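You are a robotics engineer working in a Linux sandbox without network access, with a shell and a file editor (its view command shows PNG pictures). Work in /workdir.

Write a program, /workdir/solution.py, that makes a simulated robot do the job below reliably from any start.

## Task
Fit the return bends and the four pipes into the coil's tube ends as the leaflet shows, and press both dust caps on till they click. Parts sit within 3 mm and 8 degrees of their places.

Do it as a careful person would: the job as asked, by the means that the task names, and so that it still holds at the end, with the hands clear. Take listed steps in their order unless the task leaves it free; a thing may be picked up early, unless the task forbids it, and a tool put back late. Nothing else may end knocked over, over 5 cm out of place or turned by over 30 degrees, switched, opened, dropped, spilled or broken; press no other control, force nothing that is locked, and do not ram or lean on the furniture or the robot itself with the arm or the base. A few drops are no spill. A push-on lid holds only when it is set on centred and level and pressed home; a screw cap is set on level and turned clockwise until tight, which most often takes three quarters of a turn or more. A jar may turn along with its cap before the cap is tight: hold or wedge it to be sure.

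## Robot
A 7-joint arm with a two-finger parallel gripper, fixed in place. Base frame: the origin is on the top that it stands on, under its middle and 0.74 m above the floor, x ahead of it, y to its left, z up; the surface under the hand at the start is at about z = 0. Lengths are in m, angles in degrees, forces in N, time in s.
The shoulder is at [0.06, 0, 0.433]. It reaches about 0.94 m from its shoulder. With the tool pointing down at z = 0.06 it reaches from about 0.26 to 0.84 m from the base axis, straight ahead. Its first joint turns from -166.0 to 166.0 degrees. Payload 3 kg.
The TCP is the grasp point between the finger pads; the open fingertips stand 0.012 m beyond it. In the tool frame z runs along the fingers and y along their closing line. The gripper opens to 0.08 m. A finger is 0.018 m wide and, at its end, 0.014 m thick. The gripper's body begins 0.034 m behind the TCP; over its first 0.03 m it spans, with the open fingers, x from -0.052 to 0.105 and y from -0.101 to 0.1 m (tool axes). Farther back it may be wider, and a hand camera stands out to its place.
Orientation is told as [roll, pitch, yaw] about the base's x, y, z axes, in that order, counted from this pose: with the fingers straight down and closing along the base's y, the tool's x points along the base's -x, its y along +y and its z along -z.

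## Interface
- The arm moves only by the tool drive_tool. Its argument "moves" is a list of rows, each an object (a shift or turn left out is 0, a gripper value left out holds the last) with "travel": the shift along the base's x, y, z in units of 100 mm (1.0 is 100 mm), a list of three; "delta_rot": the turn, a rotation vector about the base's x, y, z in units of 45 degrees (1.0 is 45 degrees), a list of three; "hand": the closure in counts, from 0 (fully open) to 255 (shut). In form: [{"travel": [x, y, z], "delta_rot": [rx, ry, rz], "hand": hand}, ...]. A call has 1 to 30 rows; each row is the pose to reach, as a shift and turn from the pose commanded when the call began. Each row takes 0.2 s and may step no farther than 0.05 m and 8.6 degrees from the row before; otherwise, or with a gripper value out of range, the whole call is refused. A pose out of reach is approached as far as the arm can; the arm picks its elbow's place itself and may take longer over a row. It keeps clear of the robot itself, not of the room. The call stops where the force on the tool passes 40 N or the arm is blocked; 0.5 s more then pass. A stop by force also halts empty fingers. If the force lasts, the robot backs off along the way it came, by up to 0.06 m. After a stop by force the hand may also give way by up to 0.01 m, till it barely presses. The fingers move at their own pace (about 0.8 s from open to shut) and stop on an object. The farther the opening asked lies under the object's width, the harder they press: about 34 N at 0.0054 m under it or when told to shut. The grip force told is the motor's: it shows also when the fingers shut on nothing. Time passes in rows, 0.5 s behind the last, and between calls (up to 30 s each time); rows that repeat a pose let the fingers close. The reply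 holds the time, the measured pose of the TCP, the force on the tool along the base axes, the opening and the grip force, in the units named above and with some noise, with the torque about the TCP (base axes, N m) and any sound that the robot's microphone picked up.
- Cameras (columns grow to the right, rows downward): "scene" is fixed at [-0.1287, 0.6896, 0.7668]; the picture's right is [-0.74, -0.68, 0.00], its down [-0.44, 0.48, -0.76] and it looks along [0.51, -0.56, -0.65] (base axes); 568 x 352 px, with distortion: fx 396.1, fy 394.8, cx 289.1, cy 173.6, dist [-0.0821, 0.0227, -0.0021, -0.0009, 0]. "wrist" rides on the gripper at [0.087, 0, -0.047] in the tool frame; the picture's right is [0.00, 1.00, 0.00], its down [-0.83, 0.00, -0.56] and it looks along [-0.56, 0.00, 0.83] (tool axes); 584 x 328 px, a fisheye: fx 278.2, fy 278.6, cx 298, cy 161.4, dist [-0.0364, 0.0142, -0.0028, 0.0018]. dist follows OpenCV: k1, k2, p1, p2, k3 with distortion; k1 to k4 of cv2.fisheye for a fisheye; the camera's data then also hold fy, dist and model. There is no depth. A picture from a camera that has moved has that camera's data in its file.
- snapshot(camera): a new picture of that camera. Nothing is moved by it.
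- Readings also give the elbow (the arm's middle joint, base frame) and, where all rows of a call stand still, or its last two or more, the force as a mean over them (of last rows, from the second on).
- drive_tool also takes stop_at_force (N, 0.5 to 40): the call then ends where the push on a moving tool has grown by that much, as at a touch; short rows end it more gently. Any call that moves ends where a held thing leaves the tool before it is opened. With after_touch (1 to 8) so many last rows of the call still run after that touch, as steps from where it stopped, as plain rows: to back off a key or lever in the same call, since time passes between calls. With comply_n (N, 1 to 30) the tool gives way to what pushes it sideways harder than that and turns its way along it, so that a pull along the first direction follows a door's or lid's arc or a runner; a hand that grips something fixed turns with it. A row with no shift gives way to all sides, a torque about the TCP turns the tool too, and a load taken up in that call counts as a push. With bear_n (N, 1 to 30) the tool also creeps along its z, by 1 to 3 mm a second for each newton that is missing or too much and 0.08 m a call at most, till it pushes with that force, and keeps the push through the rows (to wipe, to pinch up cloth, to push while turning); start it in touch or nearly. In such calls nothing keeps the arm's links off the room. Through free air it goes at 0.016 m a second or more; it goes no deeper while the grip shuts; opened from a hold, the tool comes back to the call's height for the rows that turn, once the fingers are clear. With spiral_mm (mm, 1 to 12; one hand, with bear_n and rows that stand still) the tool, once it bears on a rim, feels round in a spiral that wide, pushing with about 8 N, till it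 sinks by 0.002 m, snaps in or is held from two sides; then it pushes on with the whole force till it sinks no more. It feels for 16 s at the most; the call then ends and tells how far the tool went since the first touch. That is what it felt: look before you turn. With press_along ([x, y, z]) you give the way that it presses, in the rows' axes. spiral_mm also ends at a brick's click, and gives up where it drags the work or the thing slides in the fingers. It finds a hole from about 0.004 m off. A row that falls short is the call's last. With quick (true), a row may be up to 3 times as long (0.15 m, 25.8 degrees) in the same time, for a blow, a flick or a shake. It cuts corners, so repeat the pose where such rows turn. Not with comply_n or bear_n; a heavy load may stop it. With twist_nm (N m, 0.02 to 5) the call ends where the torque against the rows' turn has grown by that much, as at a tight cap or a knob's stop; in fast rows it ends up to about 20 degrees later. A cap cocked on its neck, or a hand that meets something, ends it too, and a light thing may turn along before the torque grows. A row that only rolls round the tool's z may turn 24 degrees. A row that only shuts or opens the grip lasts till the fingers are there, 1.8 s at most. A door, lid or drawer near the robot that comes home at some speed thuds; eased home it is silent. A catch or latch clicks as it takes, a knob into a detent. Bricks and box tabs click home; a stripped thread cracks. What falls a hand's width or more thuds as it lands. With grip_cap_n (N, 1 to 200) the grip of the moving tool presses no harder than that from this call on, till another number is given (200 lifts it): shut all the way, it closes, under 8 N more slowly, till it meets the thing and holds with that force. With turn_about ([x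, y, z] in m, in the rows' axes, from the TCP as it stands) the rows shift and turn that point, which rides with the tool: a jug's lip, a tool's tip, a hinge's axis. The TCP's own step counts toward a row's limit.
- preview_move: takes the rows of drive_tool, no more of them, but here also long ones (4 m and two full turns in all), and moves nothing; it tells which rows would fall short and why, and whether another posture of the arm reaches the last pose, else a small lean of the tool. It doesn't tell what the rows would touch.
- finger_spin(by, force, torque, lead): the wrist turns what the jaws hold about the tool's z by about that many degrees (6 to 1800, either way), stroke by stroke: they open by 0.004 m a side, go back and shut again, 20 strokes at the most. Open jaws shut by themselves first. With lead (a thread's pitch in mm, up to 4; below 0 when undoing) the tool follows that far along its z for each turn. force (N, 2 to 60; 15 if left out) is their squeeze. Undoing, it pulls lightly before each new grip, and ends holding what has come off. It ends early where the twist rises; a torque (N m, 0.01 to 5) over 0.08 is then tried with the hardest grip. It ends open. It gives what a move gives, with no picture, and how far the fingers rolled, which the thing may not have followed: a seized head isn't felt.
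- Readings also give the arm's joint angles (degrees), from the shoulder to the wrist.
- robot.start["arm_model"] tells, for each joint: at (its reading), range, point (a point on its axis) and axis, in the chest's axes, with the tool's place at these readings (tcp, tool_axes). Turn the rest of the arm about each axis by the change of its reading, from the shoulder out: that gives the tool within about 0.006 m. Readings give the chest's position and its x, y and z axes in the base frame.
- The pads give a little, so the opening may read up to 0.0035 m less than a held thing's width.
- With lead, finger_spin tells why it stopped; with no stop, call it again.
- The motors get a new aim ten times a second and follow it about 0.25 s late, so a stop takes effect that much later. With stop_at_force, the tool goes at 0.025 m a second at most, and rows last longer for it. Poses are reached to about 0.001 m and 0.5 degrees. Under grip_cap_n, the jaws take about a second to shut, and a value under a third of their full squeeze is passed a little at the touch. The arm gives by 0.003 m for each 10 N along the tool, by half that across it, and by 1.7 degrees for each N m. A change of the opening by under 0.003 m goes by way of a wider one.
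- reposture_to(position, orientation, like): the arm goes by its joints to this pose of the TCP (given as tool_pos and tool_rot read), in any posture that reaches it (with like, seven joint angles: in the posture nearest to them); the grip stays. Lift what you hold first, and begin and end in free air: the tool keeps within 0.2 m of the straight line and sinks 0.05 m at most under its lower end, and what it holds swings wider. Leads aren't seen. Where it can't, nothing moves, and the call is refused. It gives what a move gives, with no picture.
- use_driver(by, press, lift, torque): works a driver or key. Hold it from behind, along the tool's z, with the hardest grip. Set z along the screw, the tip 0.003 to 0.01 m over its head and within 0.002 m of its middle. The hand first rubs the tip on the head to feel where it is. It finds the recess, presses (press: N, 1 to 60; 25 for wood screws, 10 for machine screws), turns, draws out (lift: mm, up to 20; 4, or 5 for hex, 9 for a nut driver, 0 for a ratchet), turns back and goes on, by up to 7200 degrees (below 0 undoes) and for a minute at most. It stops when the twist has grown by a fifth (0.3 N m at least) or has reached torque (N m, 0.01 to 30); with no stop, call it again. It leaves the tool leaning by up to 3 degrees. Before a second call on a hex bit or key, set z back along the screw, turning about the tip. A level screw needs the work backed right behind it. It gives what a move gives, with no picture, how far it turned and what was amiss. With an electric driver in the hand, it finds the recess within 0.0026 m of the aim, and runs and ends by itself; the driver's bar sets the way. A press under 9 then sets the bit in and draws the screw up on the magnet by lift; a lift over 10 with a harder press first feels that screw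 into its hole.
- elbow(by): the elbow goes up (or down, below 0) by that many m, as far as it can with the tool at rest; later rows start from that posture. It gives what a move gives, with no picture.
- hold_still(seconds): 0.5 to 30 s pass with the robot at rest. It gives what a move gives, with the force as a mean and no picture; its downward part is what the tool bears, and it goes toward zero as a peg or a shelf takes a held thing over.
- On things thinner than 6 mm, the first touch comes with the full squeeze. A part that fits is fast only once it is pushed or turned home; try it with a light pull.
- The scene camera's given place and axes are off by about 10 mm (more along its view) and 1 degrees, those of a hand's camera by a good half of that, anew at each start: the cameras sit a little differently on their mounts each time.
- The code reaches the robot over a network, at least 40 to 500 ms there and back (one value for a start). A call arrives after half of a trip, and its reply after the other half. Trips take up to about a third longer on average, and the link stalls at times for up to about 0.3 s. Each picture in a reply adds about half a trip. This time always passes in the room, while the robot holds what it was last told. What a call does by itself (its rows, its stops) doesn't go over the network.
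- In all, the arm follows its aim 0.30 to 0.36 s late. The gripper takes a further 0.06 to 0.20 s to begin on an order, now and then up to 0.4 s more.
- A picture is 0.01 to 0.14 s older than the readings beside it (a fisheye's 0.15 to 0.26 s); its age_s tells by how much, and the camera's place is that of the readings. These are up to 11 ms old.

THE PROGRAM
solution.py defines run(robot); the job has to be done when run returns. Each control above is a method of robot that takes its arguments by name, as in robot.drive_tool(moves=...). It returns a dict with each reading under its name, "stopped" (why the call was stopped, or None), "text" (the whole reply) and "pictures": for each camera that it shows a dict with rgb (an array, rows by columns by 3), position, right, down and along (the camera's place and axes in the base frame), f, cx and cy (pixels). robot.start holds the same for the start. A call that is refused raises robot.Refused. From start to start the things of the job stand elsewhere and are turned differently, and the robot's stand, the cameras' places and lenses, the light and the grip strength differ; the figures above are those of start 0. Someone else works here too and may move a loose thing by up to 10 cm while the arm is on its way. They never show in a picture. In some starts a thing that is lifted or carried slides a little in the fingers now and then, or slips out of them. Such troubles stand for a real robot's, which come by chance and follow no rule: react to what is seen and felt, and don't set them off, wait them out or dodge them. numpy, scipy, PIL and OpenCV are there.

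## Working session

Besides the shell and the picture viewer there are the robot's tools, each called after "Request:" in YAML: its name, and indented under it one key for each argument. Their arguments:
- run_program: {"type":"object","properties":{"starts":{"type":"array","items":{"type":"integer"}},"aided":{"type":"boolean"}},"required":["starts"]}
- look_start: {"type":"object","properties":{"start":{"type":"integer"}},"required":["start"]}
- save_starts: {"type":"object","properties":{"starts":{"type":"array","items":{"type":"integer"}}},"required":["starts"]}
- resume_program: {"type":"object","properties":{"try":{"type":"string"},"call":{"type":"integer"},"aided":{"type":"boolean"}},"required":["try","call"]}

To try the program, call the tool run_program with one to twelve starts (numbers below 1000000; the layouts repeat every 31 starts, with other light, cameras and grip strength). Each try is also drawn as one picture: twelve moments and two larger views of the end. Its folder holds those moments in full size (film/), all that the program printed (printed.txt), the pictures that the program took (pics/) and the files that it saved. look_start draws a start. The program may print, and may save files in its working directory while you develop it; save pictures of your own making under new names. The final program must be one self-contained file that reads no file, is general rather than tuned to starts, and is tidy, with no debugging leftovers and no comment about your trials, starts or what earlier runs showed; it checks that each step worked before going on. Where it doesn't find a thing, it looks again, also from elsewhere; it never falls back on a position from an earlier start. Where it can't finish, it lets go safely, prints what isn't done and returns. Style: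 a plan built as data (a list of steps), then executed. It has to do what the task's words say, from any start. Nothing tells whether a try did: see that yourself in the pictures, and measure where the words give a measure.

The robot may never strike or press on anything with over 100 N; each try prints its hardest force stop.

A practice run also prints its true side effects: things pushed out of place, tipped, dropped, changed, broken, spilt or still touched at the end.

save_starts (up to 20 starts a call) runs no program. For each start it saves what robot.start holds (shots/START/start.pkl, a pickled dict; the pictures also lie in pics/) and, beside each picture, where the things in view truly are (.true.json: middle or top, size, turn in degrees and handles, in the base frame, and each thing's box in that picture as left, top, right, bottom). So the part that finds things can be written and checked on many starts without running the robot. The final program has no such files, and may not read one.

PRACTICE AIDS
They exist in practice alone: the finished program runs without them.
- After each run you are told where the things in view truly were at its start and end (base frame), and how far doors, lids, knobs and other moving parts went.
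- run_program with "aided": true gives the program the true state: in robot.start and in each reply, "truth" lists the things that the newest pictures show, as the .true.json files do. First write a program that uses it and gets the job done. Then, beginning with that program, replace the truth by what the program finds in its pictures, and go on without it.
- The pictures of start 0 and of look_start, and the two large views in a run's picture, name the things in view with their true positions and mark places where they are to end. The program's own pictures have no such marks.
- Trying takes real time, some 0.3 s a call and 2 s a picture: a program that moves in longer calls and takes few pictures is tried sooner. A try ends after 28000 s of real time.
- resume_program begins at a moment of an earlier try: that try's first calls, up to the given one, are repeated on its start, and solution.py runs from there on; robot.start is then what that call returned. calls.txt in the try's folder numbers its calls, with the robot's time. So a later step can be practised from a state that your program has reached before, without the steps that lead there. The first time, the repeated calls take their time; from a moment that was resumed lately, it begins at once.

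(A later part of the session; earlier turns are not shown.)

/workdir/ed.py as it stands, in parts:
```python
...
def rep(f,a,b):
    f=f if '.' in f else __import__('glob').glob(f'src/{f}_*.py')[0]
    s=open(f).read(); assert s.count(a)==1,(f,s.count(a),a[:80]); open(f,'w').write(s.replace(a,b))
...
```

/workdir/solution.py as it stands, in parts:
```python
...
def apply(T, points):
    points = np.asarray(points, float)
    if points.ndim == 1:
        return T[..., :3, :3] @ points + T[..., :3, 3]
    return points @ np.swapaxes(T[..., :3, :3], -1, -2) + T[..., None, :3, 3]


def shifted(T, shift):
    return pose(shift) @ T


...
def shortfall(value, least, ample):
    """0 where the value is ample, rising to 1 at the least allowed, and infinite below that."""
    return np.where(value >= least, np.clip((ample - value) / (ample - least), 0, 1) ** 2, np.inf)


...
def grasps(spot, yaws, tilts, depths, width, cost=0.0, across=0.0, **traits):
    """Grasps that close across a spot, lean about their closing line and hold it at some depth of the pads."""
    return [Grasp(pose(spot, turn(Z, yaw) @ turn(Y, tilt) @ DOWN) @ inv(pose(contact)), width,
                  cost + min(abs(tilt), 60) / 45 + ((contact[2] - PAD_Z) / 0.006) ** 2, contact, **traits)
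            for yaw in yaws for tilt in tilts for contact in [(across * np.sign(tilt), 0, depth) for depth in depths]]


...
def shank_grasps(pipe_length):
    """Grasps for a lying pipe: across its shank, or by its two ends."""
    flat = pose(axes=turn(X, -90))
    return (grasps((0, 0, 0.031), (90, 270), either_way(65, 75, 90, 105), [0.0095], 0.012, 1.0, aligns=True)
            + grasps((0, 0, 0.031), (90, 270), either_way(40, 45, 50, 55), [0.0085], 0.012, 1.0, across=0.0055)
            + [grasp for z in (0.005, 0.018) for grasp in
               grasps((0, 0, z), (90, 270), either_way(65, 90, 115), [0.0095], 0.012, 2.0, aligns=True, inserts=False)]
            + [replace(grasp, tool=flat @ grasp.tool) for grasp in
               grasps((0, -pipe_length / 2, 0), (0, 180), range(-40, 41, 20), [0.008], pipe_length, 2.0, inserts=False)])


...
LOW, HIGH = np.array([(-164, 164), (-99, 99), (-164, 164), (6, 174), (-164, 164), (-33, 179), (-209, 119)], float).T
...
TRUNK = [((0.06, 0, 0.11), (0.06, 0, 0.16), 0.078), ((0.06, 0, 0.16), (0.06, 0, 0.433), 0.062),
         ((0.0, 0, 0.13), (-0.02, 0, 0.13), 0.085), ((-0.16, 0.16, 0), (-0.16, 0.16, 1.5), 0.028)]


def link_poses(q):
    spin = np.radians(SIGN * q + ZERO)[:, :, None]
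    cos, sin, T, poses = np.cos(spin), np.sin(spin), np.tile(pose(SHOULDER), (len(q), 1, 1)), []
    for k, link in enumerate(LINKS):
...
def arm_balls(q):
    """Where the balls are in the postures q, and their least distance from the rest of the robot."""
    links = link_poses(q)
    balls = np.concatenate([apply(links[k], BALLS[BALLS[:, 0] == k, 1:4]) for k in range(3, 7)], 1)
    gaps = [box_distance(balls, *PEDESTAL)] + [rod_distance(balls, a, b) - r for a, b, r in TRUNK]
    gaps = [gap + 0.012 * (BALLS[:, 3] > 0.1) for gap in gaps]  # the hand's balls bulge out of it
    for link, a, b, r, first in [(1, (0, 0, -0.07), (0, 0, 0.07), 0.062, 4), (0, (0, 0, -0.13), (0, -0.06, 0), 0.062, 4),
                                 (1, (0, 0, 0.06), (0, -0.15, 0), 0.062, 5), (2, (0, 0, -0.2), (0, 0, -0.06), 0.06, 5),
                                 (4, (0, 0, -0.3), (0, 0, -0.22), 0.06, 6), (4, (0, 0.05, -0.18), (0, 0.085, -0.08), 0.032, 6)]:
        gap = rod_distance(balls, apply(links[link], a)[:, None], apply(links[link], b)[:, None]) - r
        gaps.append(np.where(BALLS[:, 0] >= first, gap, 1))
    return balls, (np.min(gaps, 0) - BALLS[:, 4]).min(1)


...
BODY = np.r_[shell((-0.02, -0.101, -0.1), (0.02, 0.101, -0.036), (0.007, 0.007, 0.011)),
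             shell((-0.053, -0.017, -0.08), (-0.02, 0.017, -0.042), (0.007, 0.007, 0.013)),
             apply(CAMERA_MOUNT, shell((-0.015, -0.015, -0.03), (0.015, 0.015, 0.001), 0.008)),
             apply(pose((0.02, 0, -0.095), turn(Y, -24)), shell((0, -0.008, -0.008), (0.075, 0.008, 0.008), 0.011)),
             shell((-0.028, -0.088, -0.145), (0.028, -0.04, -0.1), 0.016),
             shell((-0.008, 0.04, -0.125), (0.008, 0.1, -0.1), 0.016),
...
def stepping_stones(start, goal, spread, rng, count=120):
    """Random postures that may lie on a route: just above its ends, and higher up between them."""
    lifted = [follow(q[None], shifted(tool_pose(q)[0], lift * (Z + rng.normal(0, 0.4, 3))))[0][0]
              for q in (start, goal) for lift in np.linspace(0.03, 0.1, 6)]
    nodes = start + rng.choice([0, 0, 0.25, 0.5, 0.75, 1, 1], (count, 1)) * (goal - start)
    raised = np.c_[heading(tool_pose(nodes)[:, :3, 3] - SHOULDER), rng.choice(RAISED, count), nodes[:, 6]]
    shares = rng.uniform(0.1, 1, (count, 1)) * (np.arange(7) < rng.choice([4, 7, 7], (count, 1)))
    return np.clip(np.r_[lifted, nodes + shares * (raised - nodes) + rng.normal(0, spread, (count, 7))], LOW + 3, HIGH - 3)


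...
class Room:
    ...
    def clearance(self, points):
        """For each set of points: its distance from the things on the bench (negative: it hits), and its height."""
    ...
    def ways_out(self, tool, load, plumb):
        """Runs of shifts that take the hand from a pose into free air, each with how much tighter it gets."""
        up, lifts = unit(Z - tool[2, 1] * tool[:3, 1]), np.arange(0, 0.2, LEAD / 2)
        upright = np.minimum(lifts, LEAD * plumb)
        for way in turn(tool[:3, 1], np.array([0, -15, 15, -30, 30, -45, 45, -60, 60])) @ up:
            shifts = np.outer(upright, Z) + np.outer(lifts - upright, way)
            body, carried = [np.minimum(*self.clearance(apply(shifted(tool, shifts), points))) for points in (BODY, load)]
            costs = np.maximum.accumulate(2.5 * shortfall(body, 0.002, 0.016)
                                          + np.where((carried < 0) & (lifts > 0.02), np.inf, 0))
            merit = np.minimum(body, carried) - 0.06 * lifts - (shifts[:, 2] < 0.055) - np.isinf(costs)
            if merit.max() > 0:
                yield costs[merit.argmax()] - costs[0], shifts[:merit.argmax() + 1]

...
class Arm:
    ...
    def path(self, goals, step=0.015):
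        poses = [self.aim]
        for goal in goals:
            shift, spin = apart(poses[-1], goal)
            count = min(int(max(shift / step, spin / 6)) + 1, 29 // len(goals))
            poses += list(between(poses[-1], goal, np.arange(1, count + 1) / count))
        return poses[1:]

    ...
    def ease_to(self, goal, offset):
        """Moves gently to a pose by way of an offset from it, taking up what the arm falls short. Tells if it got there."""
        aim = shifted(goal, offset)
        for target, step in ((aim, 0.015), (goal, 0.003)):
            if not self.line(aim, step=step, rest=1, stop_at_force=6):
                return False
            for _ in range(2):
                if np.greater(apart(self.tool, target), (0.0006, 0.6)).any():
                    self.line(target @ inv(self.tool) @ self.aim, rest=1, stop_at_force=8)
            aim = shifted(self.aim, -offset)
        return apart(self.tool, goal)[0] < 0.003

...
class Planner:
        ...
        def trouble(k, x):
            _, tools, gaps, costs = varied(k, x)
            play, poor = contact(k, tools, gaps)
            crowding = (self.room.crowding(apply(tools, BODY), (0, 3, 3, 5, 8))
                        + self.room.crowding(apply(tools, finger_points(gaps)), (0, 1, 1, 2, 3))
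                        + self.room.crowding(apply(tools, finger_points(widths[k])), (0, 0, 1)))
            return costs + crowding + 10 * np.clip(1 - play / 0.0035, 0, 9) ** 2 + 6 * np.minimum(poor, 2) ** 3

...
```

```bash
cd /workdir; sed -n 1260,1602p solution.py; cat ed.py build.sh
```

```text
        for count, bearing in enumerate(side * np.array([45, 0, -45, -90, -20, 20, 90])):
            for radius in (0.42,) if count < 3 else (0.36, 0.5):
                tool = pose(SHOULDER * (1, 1, 0), turn(Z, bearing)) @ pose((radius, 0, 0.34), turn(Y, 25) @ DOWN)
                q = postures(tool, np.zeros(1))[0]
                if self.arm.swing(q[np.nanargmin(np.abs(q[:, 2]) + np.abs(q[:, 4]))]):
                    view = self.look()
                    best = max(best, (*spot_coil(view), view), key=lambda found: found[0])
            if count >= 2 and best[0] > 0.6:
                break
        if best[1] is None:
            raise Setback("the coil is not in view")
        self.camera.bench = Bench(best[1])

    def measure_coil(self):
        """Looks at the coil with the hand turned in many ways; that gives both its pose and the camera's mount."""
        for _ in range(2):
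            for count, (y, distance) in enumerate([(-0.12, 0.28), (0.12, 0.28), (-0.14, 0.19), (0.14, 0.19),
                                                   (-0.05, 0.18), (0.05, 0.18)]):
                if count in (0, 2):
                    align(self.camera, self.views)
                    calibrate(self.camera, self.views, (8, 5, 3))
                room = Room(self.bench, self.pipes_in_stands())
                q = room.viewpoints(apply(self.bench.frame, [(0, y, RIM_Z)]), distance, self.load(), self.rng)
                if len(q):
                    novelty = np.min([apart(tool_pose(q), view.tool)[1] for view in self.views], 0)
                    self.look_from(q[np.argmax(np.minimum(novelty, 80) - 0.05 * length(q - self.arm.q))])
            align(self.camera, self.views)
            if calibrate(self.camera, self.views, (8, 5, 3, 2, 2)) > 0.4:
                return
        raise Setback("the coil's tube ends do not match the pictures")

    def pipes_in_stands(self):
        return [Part(kind, self.bench.frame @ pose(hole)) for kind, hole in STAND_HOLES]

    def tour(self, spots, distance, most, views=()):
        """Takes up to that many pictures, so that each of the spots has been seen from several sides."""
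        def insight(tool):
            rays = apply(tool, self.camera.mount[:3, 3]) - spots
            weight = self.views[-1].sees(spots, tool) * np.clip(2.6 - length(rays) / distance * 1.4, 0, 1)
            weight = weight * np.clip((70 - angle(rays, Z)) / 20, 0, 1)
            return weight[:, None, None] * (np.eye(3) - unit(rays)[:, :, None] * unit(rays)[:, None])

        def doubt(known):
            return np.mean(np.linalg.det(known + 0.3 * np.eye(3)) ** -0.5, -1)

        q = Room(self.bench, self.parts).viewpoints(spots, distance, self.load(), self.rng)
        offers = np.array([insight(tool) for tool in tool_pose(q)])
        known, chosen = sum((insight(view.tool) for view in views), np.zeros((len(spots), 3, 3))), []
        while len(chosen) < min(most, len(q)):
            chosen.append(np.argmin(doubt(known + offers)))
            known, offers[chosen[-1]] = known + offers[chosen[-1]], 0
        views = list(views)
        while chosen:
            chosen.sort(key=lambda k: -length(q[k] - self.arm.q))
            views.append(self.look_from(q[chosen.pop()]))
        return views

    def open_space(self, spacing, heights, around=None, radius=None):
        """A lattice of points at these heights over the bench and the fixtures, or its part around a point."""
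        room = Room(self.bench, [])
        points = apply(self.bench.frame, grid(*[np.arange(*span, spacing) for span in WORK_AREA.T], [0]))
        if around is not None:
            points = points[length((points - around)[:, :2]) < radius]
        points = points[self.bench.local(points)[:, 0] < self.bench.card_foot[self.bench.cells(points)[1]] + 0.02]
        floor = room.height(points)
        return (points[:, None] + (floor[:, None] + heights)[..., None] * Z).reshape(-1, 3)

    def take_stock(self, views, around=None, radius=None):
        """Brings the list of loose parts up to date with the views."""
        for part in self.loose():
            good = best_views(views, part.spine)
            if len(good) >= 2 and (around is None or length((part.middle - around)[:2]) < radius):
                seen, match = measured(part, good, self.others(part))
                if match < 0.45 or length(seen.middle - part.middle) > 0.004:
                    self.parts.remove(part)
                elif match > 0.6 and not part.in_stand:
                    part.pose = seen.pose
        voxels = self.open_space(0.004, np.arange(0.004, 0.07, 0.004), around, radius)
        for _ in range(2):
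            count = len(self.parts)
            for cloud in clouds(views, self.parts, voxels)[:20] if self.missing() else []:
                part = identify(cloud, views, self.missing(), self.parts)
                if part and all(length(part.middle - other.middle) > 0.008 for other in self.parts):
                    self.parts.append(part)
                    part.place = next((place for place in PLACES if self.sits_in(part, place)), None)
            if len(self.parts) == count:
                break

    def survey(self):
        """Looks over the whole bench, and again from elsewhere while parts are missing."""
        views = [] if self.parts else self.views
        self.parts = self.parts or self.pipes_in_stands()
        for most in (8, 5, 5):
            views = self.tour(self.open_space(0.03, [0.01]), 0.33, most, views)
            map_bench(self.bench, views)
            self.take_stock(views)
            if not self.missing():
                return

    def search(self, around, radius):
        """Looks closely at the surroundings of a point, and farther afield for a part that has gone."""
        views = []
        for most, reach in ((3, radius), (3, radius + 0.08)):
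            spots = self.open_space(reach / 6, [0.012], around, reach)
            if len(spots):
                views = self.tour(spots, 0.17 + reach / 2, most, views)
                self.take_stock(views, around, reach + 0.04)
            if not self.missing():
                return
        self.survey()


# ---------------------------------------------------------------- choosing grasps

SPARES = np.array([0.018, 0.012, 0.007, 0.004])  # by how much the fingers open beyond a part's width
RESTING_AREA = ((-0.22, -0.52, -1), (0.2, 0.52, 1))  # in the bench frame
HEMMED_IN, DOUBTFUL = 7.0, 13.0  # the costs from which a pick counts as hard, and as likely to fail
SHOVE, SHOVE_COST = 0.04, 25.0
TOUCHES = grasps((0, 0, 0), range(0, 360, 10), range(-48, 49, 12), [0.012], 0.0, across=0.009)
SPARE_TUBES = [bend_place("spare", (FRONT, column), (BACK, column)).pose for _, column in ENDS]


@dataclass(eq=False)
class Stop:
    """A pose in which the tool takes or leaves a part, reached in straight lines from a posture in free air."""
    tool: np.ndarray
    spot: np.ndarray  # the pose there of the part that it holds, if any
    gap: float
    cost: float
    plumb: bool = False  # the last stretch has to be vertical
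    hover: np.ndarray = None

    @property
    def lead(self):
        """From where, counted from the tool's pose, the last stretch begins."""
        return LEAD * (Z if self.plumb else unit(tool_pose(self.hover)[0, :3, 3] - self.tool[:3, 3]))


@dataclass(eq=False)
class Transfer:
    grasp: Grasp = None
    stops: tuple = ()
    surcharge: float = np.inf
    goal: np.ndarray = None

    @property
    def cost(self):
        return self.surcharge + sum(stop.cost for stop in self.stops)


class Planner:
    """Finds ways to handle one part while the others stay where they are."""

    def __init__(self, bench, kind, others, near, failures, rng):
        self.room, self.kind, self.stops = Room(bench, others), kind, {}
        self.near, self.failures, self.rng = near, failures, rng

    def stop(self, spot, grasp, width, plumb):
        tool = spot @ grasp.tool
        key = (*np.round(tool[:3].ravel(), 4), width, plumb)
        if key not in self.stops:
            spares = SPARES[SPARES <= min(grasp.spare, WIDEST + 1e-6 - width)]
            costs = self.room.body_cost(tool[None]) if tool[2, 2] < -0.15 and abs(tool[2, 1]) < 0.5 else [np.inf]
            if np.isfinite(costs[0]):
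                costs = costs + self.room.finger_cost(tool, width + spares, [width]) + shortfall(spares, 0.004, 0.018)
            self.stops[key] = Stop(tool, spot, width + spares[np.argmin(costs)], min(costs), plumb)
        return self.stops[key]

    def picks(self, start):
        upright = start[2, 2] > 0.9
        in_hole = upright and (self.kind in (OUTLET, INLET) or start[2, 3] > 0.05)
        for grasp in self.kind.grasps:
            for twist in [0, *either_way(20, 35, 48)] if grasp.aligns and upright and not in_hole else [0]:
                width = grasp.width + PITCH * abs(np.sin(np.radians(twist)))
                stop = self.stop(start @ pose(axes=turn(Z, twist)) if twist else start, grasp, width, in_hole)
                if np.isfinite(stop.cost):
                    yield Transfer(grasp, (stop,), grasp.cost + abs(twist) / 12)

    def tight_picks(self, start):
        """Picks for a hemmed-in part: each grasp is worked, by small random changes, into the room that there is.

        It may lean, move to the pads' corners and come askew to the part."""
        pool = [grasp for grasp in self.kind.grasps if (start @ grasp.tool)[2, 2] < -0.5]
        pool = pool * (400 // max(len(pool), 1))
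        contacts = np.array([grasp.tool @ pose(grasp.contact) for grasp in pool])
        widths, base = np.array([(grasp.width, grasp.cost) for grasp in pool]).T
        askew = np.array([(0.35, 0.8) if grasp.aligns else (0.25, 0.25) for grasp in pool])

        def varied(k, x):
            lean, across, depth, roll, twist, spare = x.T
            none = np.zeros(len(x))
            pads = pose(np.c_[0.0065 * across, none, -0.007 - 0.0035 * depth])
            leaning = nudged(contacts[k], np.c_[none, none, none, none, 0.25 * lean, none])
            tools = start @ nudged(leaning, np.c_[none, none, none, askew[k, 0] * roll, none, askew[k, 1] * twist])
            costs = base[k] + 1 + across ** 2 + (depth + 1) ** 2 / 2 + 2 * roll ** 2 + 2 * twist ** 2
            return leaning @ pads, tools @ pads, np.minimum(widths[k] + 0.017 + 0.013 * spare, WIDEST), costs

        def contact(k, tools, gaps):
            """The play between the open fingers and the part, and how poorly the pads will bite."""
            balls, radii = apply(inv(tools) @ start, self.kind.balls[:, :3]), self.kind.balls[:, 3]
            span, slope = bite(balls, radii)
            balls[..., 1] = np.abs(balls[..., 1]) - gaps[:, None] / 2
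            play = (box_distance(balls, (-0.009, 0, -0.04), (0.009, 0.014, 0.012)) - radii).min(1)
            return play, np.maximum(2 * slope, (widths[k] - span) / 0.005)

        def trouble(k, x):
            _, tools, gaps, costs = varied(k, x)
            play, poor = contact(k, tools, gaps)
            crowding = (self.room.crowding(apply(tools, BODY), (0, 3, 3, 5, 8))
                        + self.room.crowding(apply(tools, finger_points(gaps)), (0, 1, 1, 2, 3))
                        + self.room.crowding(apply(tools, finger_points(widths[k])), (0, 0, 1)))
            return costs + crowding + 10 * np.clip(1 - play / 0.0035, 0, 9) ** 2 + 6 * np.minimum(poor, 2) ** 3

        k, x = np.arange(len(pool)), self.rng.uniform(-0.7, 0.7, (len(pool), 6))
        least = trouble(k, x)
        for step in np.geomspace(0.6, 0.08, 90):
            trial = np.clip(x + self.rng.normal(0, step, x.shape), -1, 1)
            found = trouble(k, trial)
            x, least = np.where((found < least)[:, None], trial, x), np.minimum(found, least)
            keep = np.argsort(least)[:max(int(0.96 * len(k)), 60)]
            k, x, least = k[keep], x[keep], least[keep]
        holds, tools, gaps, costs = varied(k, x)
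        play, poor = contact(k, tools, gaps)
        tightness = (self.room.body_cost(tools) + self.room.finger_cost(tools, gaps, widths[k])
                     + shortfall(play, 0.0015, 0.005) + 3 * shortfall(-poor, -1.1, -0.4))
        for n in np.flatnonzero(np.isfinite(tightness)):
            stop = Stop(tools[n], start, gaps[n], tightness[n])
            yield Transfer(replace(pool[k[n]], tool=holds[n], inserts=False), (stop,), costs[n])

    def any_picks(self, start):
        picks = list(self.picks(start))
        for limit in (HEMMED_IN, 15, 25, 25):
            if self.cheapest(picks).cost > limit:
                picks += self.tight_picks(start)
        return picks

    def puts(self, pick, goal):
        """A pick's continuations to a goal. A part that is to lie may be let go leaning."""
        grasp, lying = pick.grasp, goal[2, 2] < 0.9
        for yaw in range(0, 360, self.kind.symmetry):
            level = goal @ pose(axes=turn(Z, yaw))
            for lean in (0, -25, 25) if lying else (0,):
                spot = pose(level[:3, 3], turn(goal[:3, 0], lean) @ level[:3, :3]) if lean else level
                if lying:
                    lowest = min(apply(spot, self.kind.pieces)[..., 2].min(),
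                                 apply(spot @ grasp.tool, finger_points(grasp.width))[:, 2].min() - 0.002)
                    spot = shifted(spot, (self.room.bench.frame[2, 3] - lowest) * Z)
                stop = self.stop(spot, grasp, grasp.width, True)
                if np.isfinite(stop.cost):
                    turned = sum(apart(first.tool, stop.tool)[1] for first in pick.stops)
                    yield Transfer(grasp, (*pick.stops, stop), pick.surcharge + turned / 400 + abs(lean) / 15, goal)

    def work_out(self, stop):
        """Finds the line and the posture by which the arm best gets to a stop."""
        held = None if stop.spot is None else Part(self.kind, inv(stop.tool) @ stop.spot)
        load, least = load_points(stop.gap, held), np.inf
        for tried, (tightness, way) in enumerate(self.room.ways_out(stop.tool, load, stop.plumb)):
            strain, hover = self.room.approach(stop.tool, way, self.near)
            if strain + tightness < least:
                least, stop.hover = strain + tightness, hover
            if least < 1 + tried:
                break
        stop.cost += least + 4 * sum(np.less(apart(stop.tool, tool), (0.012, 14)).all() for tool in self.failures)

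    def cheapest(self, transfers):
        """The best of the transfers; the arm's postures are worked out only for those that can still win."""
        best = Transfer()
        for transfer in sorted(transfers, key=lambda transfer: transfer.cost):
            for stop in transfer.stops:
                if stop.hover is None and transfer.cost + 0.3 < best.cost:
                    self.work_out(stop)
            if transfer.cost < best.cost and all(stop.hover is not None for stop in transfer.stops):
                best = transfer
        return best

    def transfer(self, picks, goal):
        """The best way from one of the picks to a goal."""
        on_bench = goal[2, 3] < 0.05
        return self.cheapest(put for pick in picks if pick.grasp.inserts or on_bench for put in self.puts(pick, goal))

    def cramp(self, spots):
        """How hemmed in and how awkward to reach each of the spots on the bench is."""
        around = spots[:, None] + np.concatenate([ring(mm, 0) for mm in (0, 10, 20, 30, 40, 55, 70, 90, 110, 130)])
        rise = np.clip(self.room.height(around) - 0.002, 0, 0.03)
        crowding = (rise / (length(around - spots[:, None]) + 0.005) ** 2).mean(1)
        return 3 * crowding + 20 * (length((spots - SHOULDER)[:, :2]) - 0.48) ** 2

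    def free_spot(self, near):
        spots = self.room.bench.bare[::23]
        spots = spots[box_distance(self.room.bench.local(spots), *RESTING_AREA) == 0]
        return spots[np.argmin(self.cramp(spots) + 0.5 * length(spots - near))]

    def touches(self, start, count=20000):
        """Stops with the shut fingertips close beside a part or on top of it, and the way in which each would press on it."""
        spine, radii = apply(start, self.kind.balls[:, :3]), self.kind.balls[:, 3]
        spots = self.rng.choice(spine, count) + self.rng.uniform(-1, 1, (count, 3)) * (0.022, 0.022, 0.004)
        tools = pose(spots) @ self.rng.choice([touch.tool for touch in TOUCHES], count)
        balls = apply(inv(tools), spine)
        offsets = balls - np.clip(balls, (-0.009, -0.014, -0.04), (0.009, 0.014, 0.012))
        play = length(offsets) - radii
        normals = dot(tools[:, :3, :3], unit(offsets[np.arange(count), play.argmin(1)])[:, None])
        close = np.abs(play.min(1) - 0.0025 + 0.004 * normals[:, 2] ** 4) < 0.0008
        tools, normals, shut = tools[close], normals[close], np.zeros(close.sum())
        costs = self.room.body_cost(tools) + self.room.finger_cost(tools, shut, shut) + angle(tools[:, :3, 2], -Z) / 30
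        reached = np.any([joint_room(postures(tools, shut + swing)) > 5 for swing in (-60, 0, 60, 180)], (0, 2))
        return [(Stop(tools[n], None, 0.0, costs[n]), normals[n]) for n in np.flatnonzero(reached & np.isfinite(costs))]

    def shove(self, start):
        """The best way to push a part towards the open with the fingertips. Its goal is a pose of the tool."""
        spine, shares, touches = apply(start, self.kind.balls[:, :3]), np.linspace(0, 1, 12), self.touches(start)
        middle, play = spine.mean(0), min(self.room.clearance(spine[None])[0][0], 0.003)
        ways = turn(Z, np.arange(0, 360, 7.5)) @ X
        ways = [way for way in ways[np.argsort(self.cramp(middle + SHOVE * ways))[:30]]
                if self.room.clearance(spine + np.outer(shares, SHOVE * way)[:, None])[0].min() >= play]
        for least, way in product((0.55, 0.17), ways):
            aside, options = np.cross(way, Z), []
            for stop, normal in touches:
                purchase = normal @ (way - 0.2 * Z) - 0.3 * abs(normal @ aside)
                cost = 8 * (1 - purchase) + 200 * abs((stop.tool[:3, 3] - middle) @ aside)
                if purchase > least:
                    options.append(Transfer(None, (stop,), cost, shifted(stop.tool, SHOVE * way)))
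            for _ in range(8):
                best = self.cheapest(options)
                for stop in best.stops:
                    path = [between(best.goal, end, shares) for end in (stop.tool, tool_pose(stop.hover)[0])]
                    if self.room.hand_gap(np.concatenate(path), finger_points(0.0)).min() >= 0.001:
                        return replace(best, surcharge=SHOVE_COST)
                    options.remove(best)
        return Transfer()

    def detour(self, picks, near, goal):
        """The best way from one of the picks to a resting place from which the part can get on to its goal."""
        frame, symmetry = self.room.bench.frame, self.kind.symmetry
        spot = pose(self.free_spot(near), frame[:3, :3])
        standing = [spot @ pose(axes=turn(Z, yaw)) for yaw in range(0, symmetry, 45)]
        standing += [frame @ shifted(T, 0.005 * Z) for T in SPARE_TUBES if self.kind is BEND
                     and self.room.height(apply(frame @ T, BEND.balls[:, :3])).max() < RIM_Z + 0.002]
        onward = [(T, min(self.transfer(self.picks(T), goal).cost, 25) + 20 * T[2, 3]) for T in standing]

        def best_by(picks, rests):
            options = [(self.transfer(picks, T), cost) for T, cost in rests]
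            return min((replace(first, surcharge=first.surcharge + cost) for first, cost in options),
                       key=lambda transfer: transfer.cost, default=Transfer())
import sys
def rep(f,a,b):
    f=f if '.' in f else __import__('glob').glob(f'src/{f}_*.py')[0]
    s=open(f).read(); assert s.count(a)==1,(f,s.count(a),a[:80]); open(f,'w').write(s.replace(a,b))
def cut(f,a,z,b):
    "replace from a up to (not including) z; z None = end"
    f=f if '.' in f else __import__('glob').glob(f'src/{f}_*.py')[0]
    s=open(f).read(); assert s.count(a)==1,(f,s.count(a),a[:80]); i=s.index(a); j=s.index(z,i+1) if z else len(s); open(f,'w').write(s[:i]+b+s[j:])
# usage: build.sh [extra files]; no args = final program
cat src/*.py "$@" > solution.py; cat src/*.py > sol.py; python3 -c "import ast;ast.parse(open('solution.py').read()); import sol"
```

```bash
cd /workdir; cat > /tmp/w.py <<'EOF'
import sys; sys.path.insert(0,'/workdir')
from ed import rep
rep('b','''               grasps((0, -pipe_length / 2, 0), (0, 180), range(-40, 41, 20), [0.008], pipe_length, 2.0, inserts=False)])''',
'''               grasps((0, -pipe_length / 2, 0), (0, 180), range(-40, 41, 20), [0.008], pipe_length, 2.0,
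                      inserts=False)])''')
rep('c','''    for link, a, b, r, first in [(1, (0, 0, -0.07), (0, 0, 0.07), 0.062, 4), (0, (0, 0, -0.13), (0, -0.06, 0), 0.062, 4),
                                 (1, (0, 0, 0.06), (0, -0.15, 0), 0.062, 5), (2, (0, 0, -0.2), (0, 0, -0.06), 0.06, 5),
                                 (4, (0, 0, -0.3), (0, 0, -0.22), 0.06, 6), (4, (0, 0.05, -0.18), (0, 0.085, -0.08), 0.032, 6)]:
''','''    for link, a, b, r, first in LIMBS:
''')
rep('c','''((-0.16, 0.16, 0), (-0.16, 0.16, 1.5), 0.028)]
''','''((-0.16, 0.16, 0), (-0.16, 0.16, 1.5), 0.028)]
# The limbs that later links may run into: (link, one end, other end, radius, the first of those later links).
LIMBS = [(1, (0, 0, -0.07), (0, 0, 0.07), 0.062, 4), (0, (0, 0, -0.13), (0, -0.06, 0), 0.062, 4),
         (1, (0, 0, 0.06), (0, -0.15, 0), 0.062, 5), (2, (0, 0, -0.2), (0, 0, -0.06), 0.06, 5),
         (4, (0, 0, -0.3), (0, 0, -0.22), 0.06, 6), (4, (0, 0.05, -0.18), (0, 0.085, -0.08), 0.032, 6)]
''')
rep('d','''    return np.clip(np.r_[lifted, nodes + shares * (raised - nodes) + rng.normal(0, spread, (count, 7))], LOW + 3, HIGH - 3)
''','''    nodes = nodes + shares * (raised - nodes) + rng.normal(0, spread, (count, 7))
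    return np.clip(np.r_[lifted, nodes], LOW + 3, HIGH - 3)
''')
rep('d','''            body, carried = [np.minimum(*self.clearance(apply(shifted(tool, shifts), points))) for points in (BODY, load)]
''','''            tools = shifted(tool, shifts)
            body, carried = [np.minimum(*self.clearance(apply(tools, points))) for points in (BODY, load)]
''')
rep('f','''"""Moves gently to a pose by way of an offset from it, taking up what the arm falls short. Tells if it got there."""''',
'''"""Moves gently to a pose by way of an offset from it, making up any shortfall. Tells if it got there."""''')
rep('h','''"""Stops with the shut fingertips close beside a part or on top of it, and the way in which each would press on it."""''',
'''"""Stops with the shut fingertips close beside a part or on top of it, each with the way that it presses."""''')
rep('h','''            trial = np.clip(x + self.rng.normal(0, step, x.shape), -1, 1)
            found = trouble(k, trial)
            x, least = np.where((found < least)[:, None], trial, x), np.minimum(found, least)''',
'''            changed = np.clip(x + self.rng.normal(0, step, x.shape), -1, 1)
            found = trouble(k, changed)
            x, least = np.where((found < least)[:, None], changed, x), np.minimum(found, least)''')
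EOF
python3 /tmp/w.py && sh build.sh && awk 'length>120{print FNR": "$0}' solution.py; python3 -m pyflakes solution.py 2>&1 | head; grep -nE "open\(|pickle|truth|import " solution.py; cp -r src src_030
```

```text
python3.13: No module named pyflakes
2:from contextlib import suppress
3:from dataclasses import dataclass, field, replace
4:from itertools import product
6:import cv2
7:import numpy as np
8:from scipy import ndimage
9:from scipy.sparse.csgraph import dijkstra
10:from scipy.spatial.transform import Rotation
```

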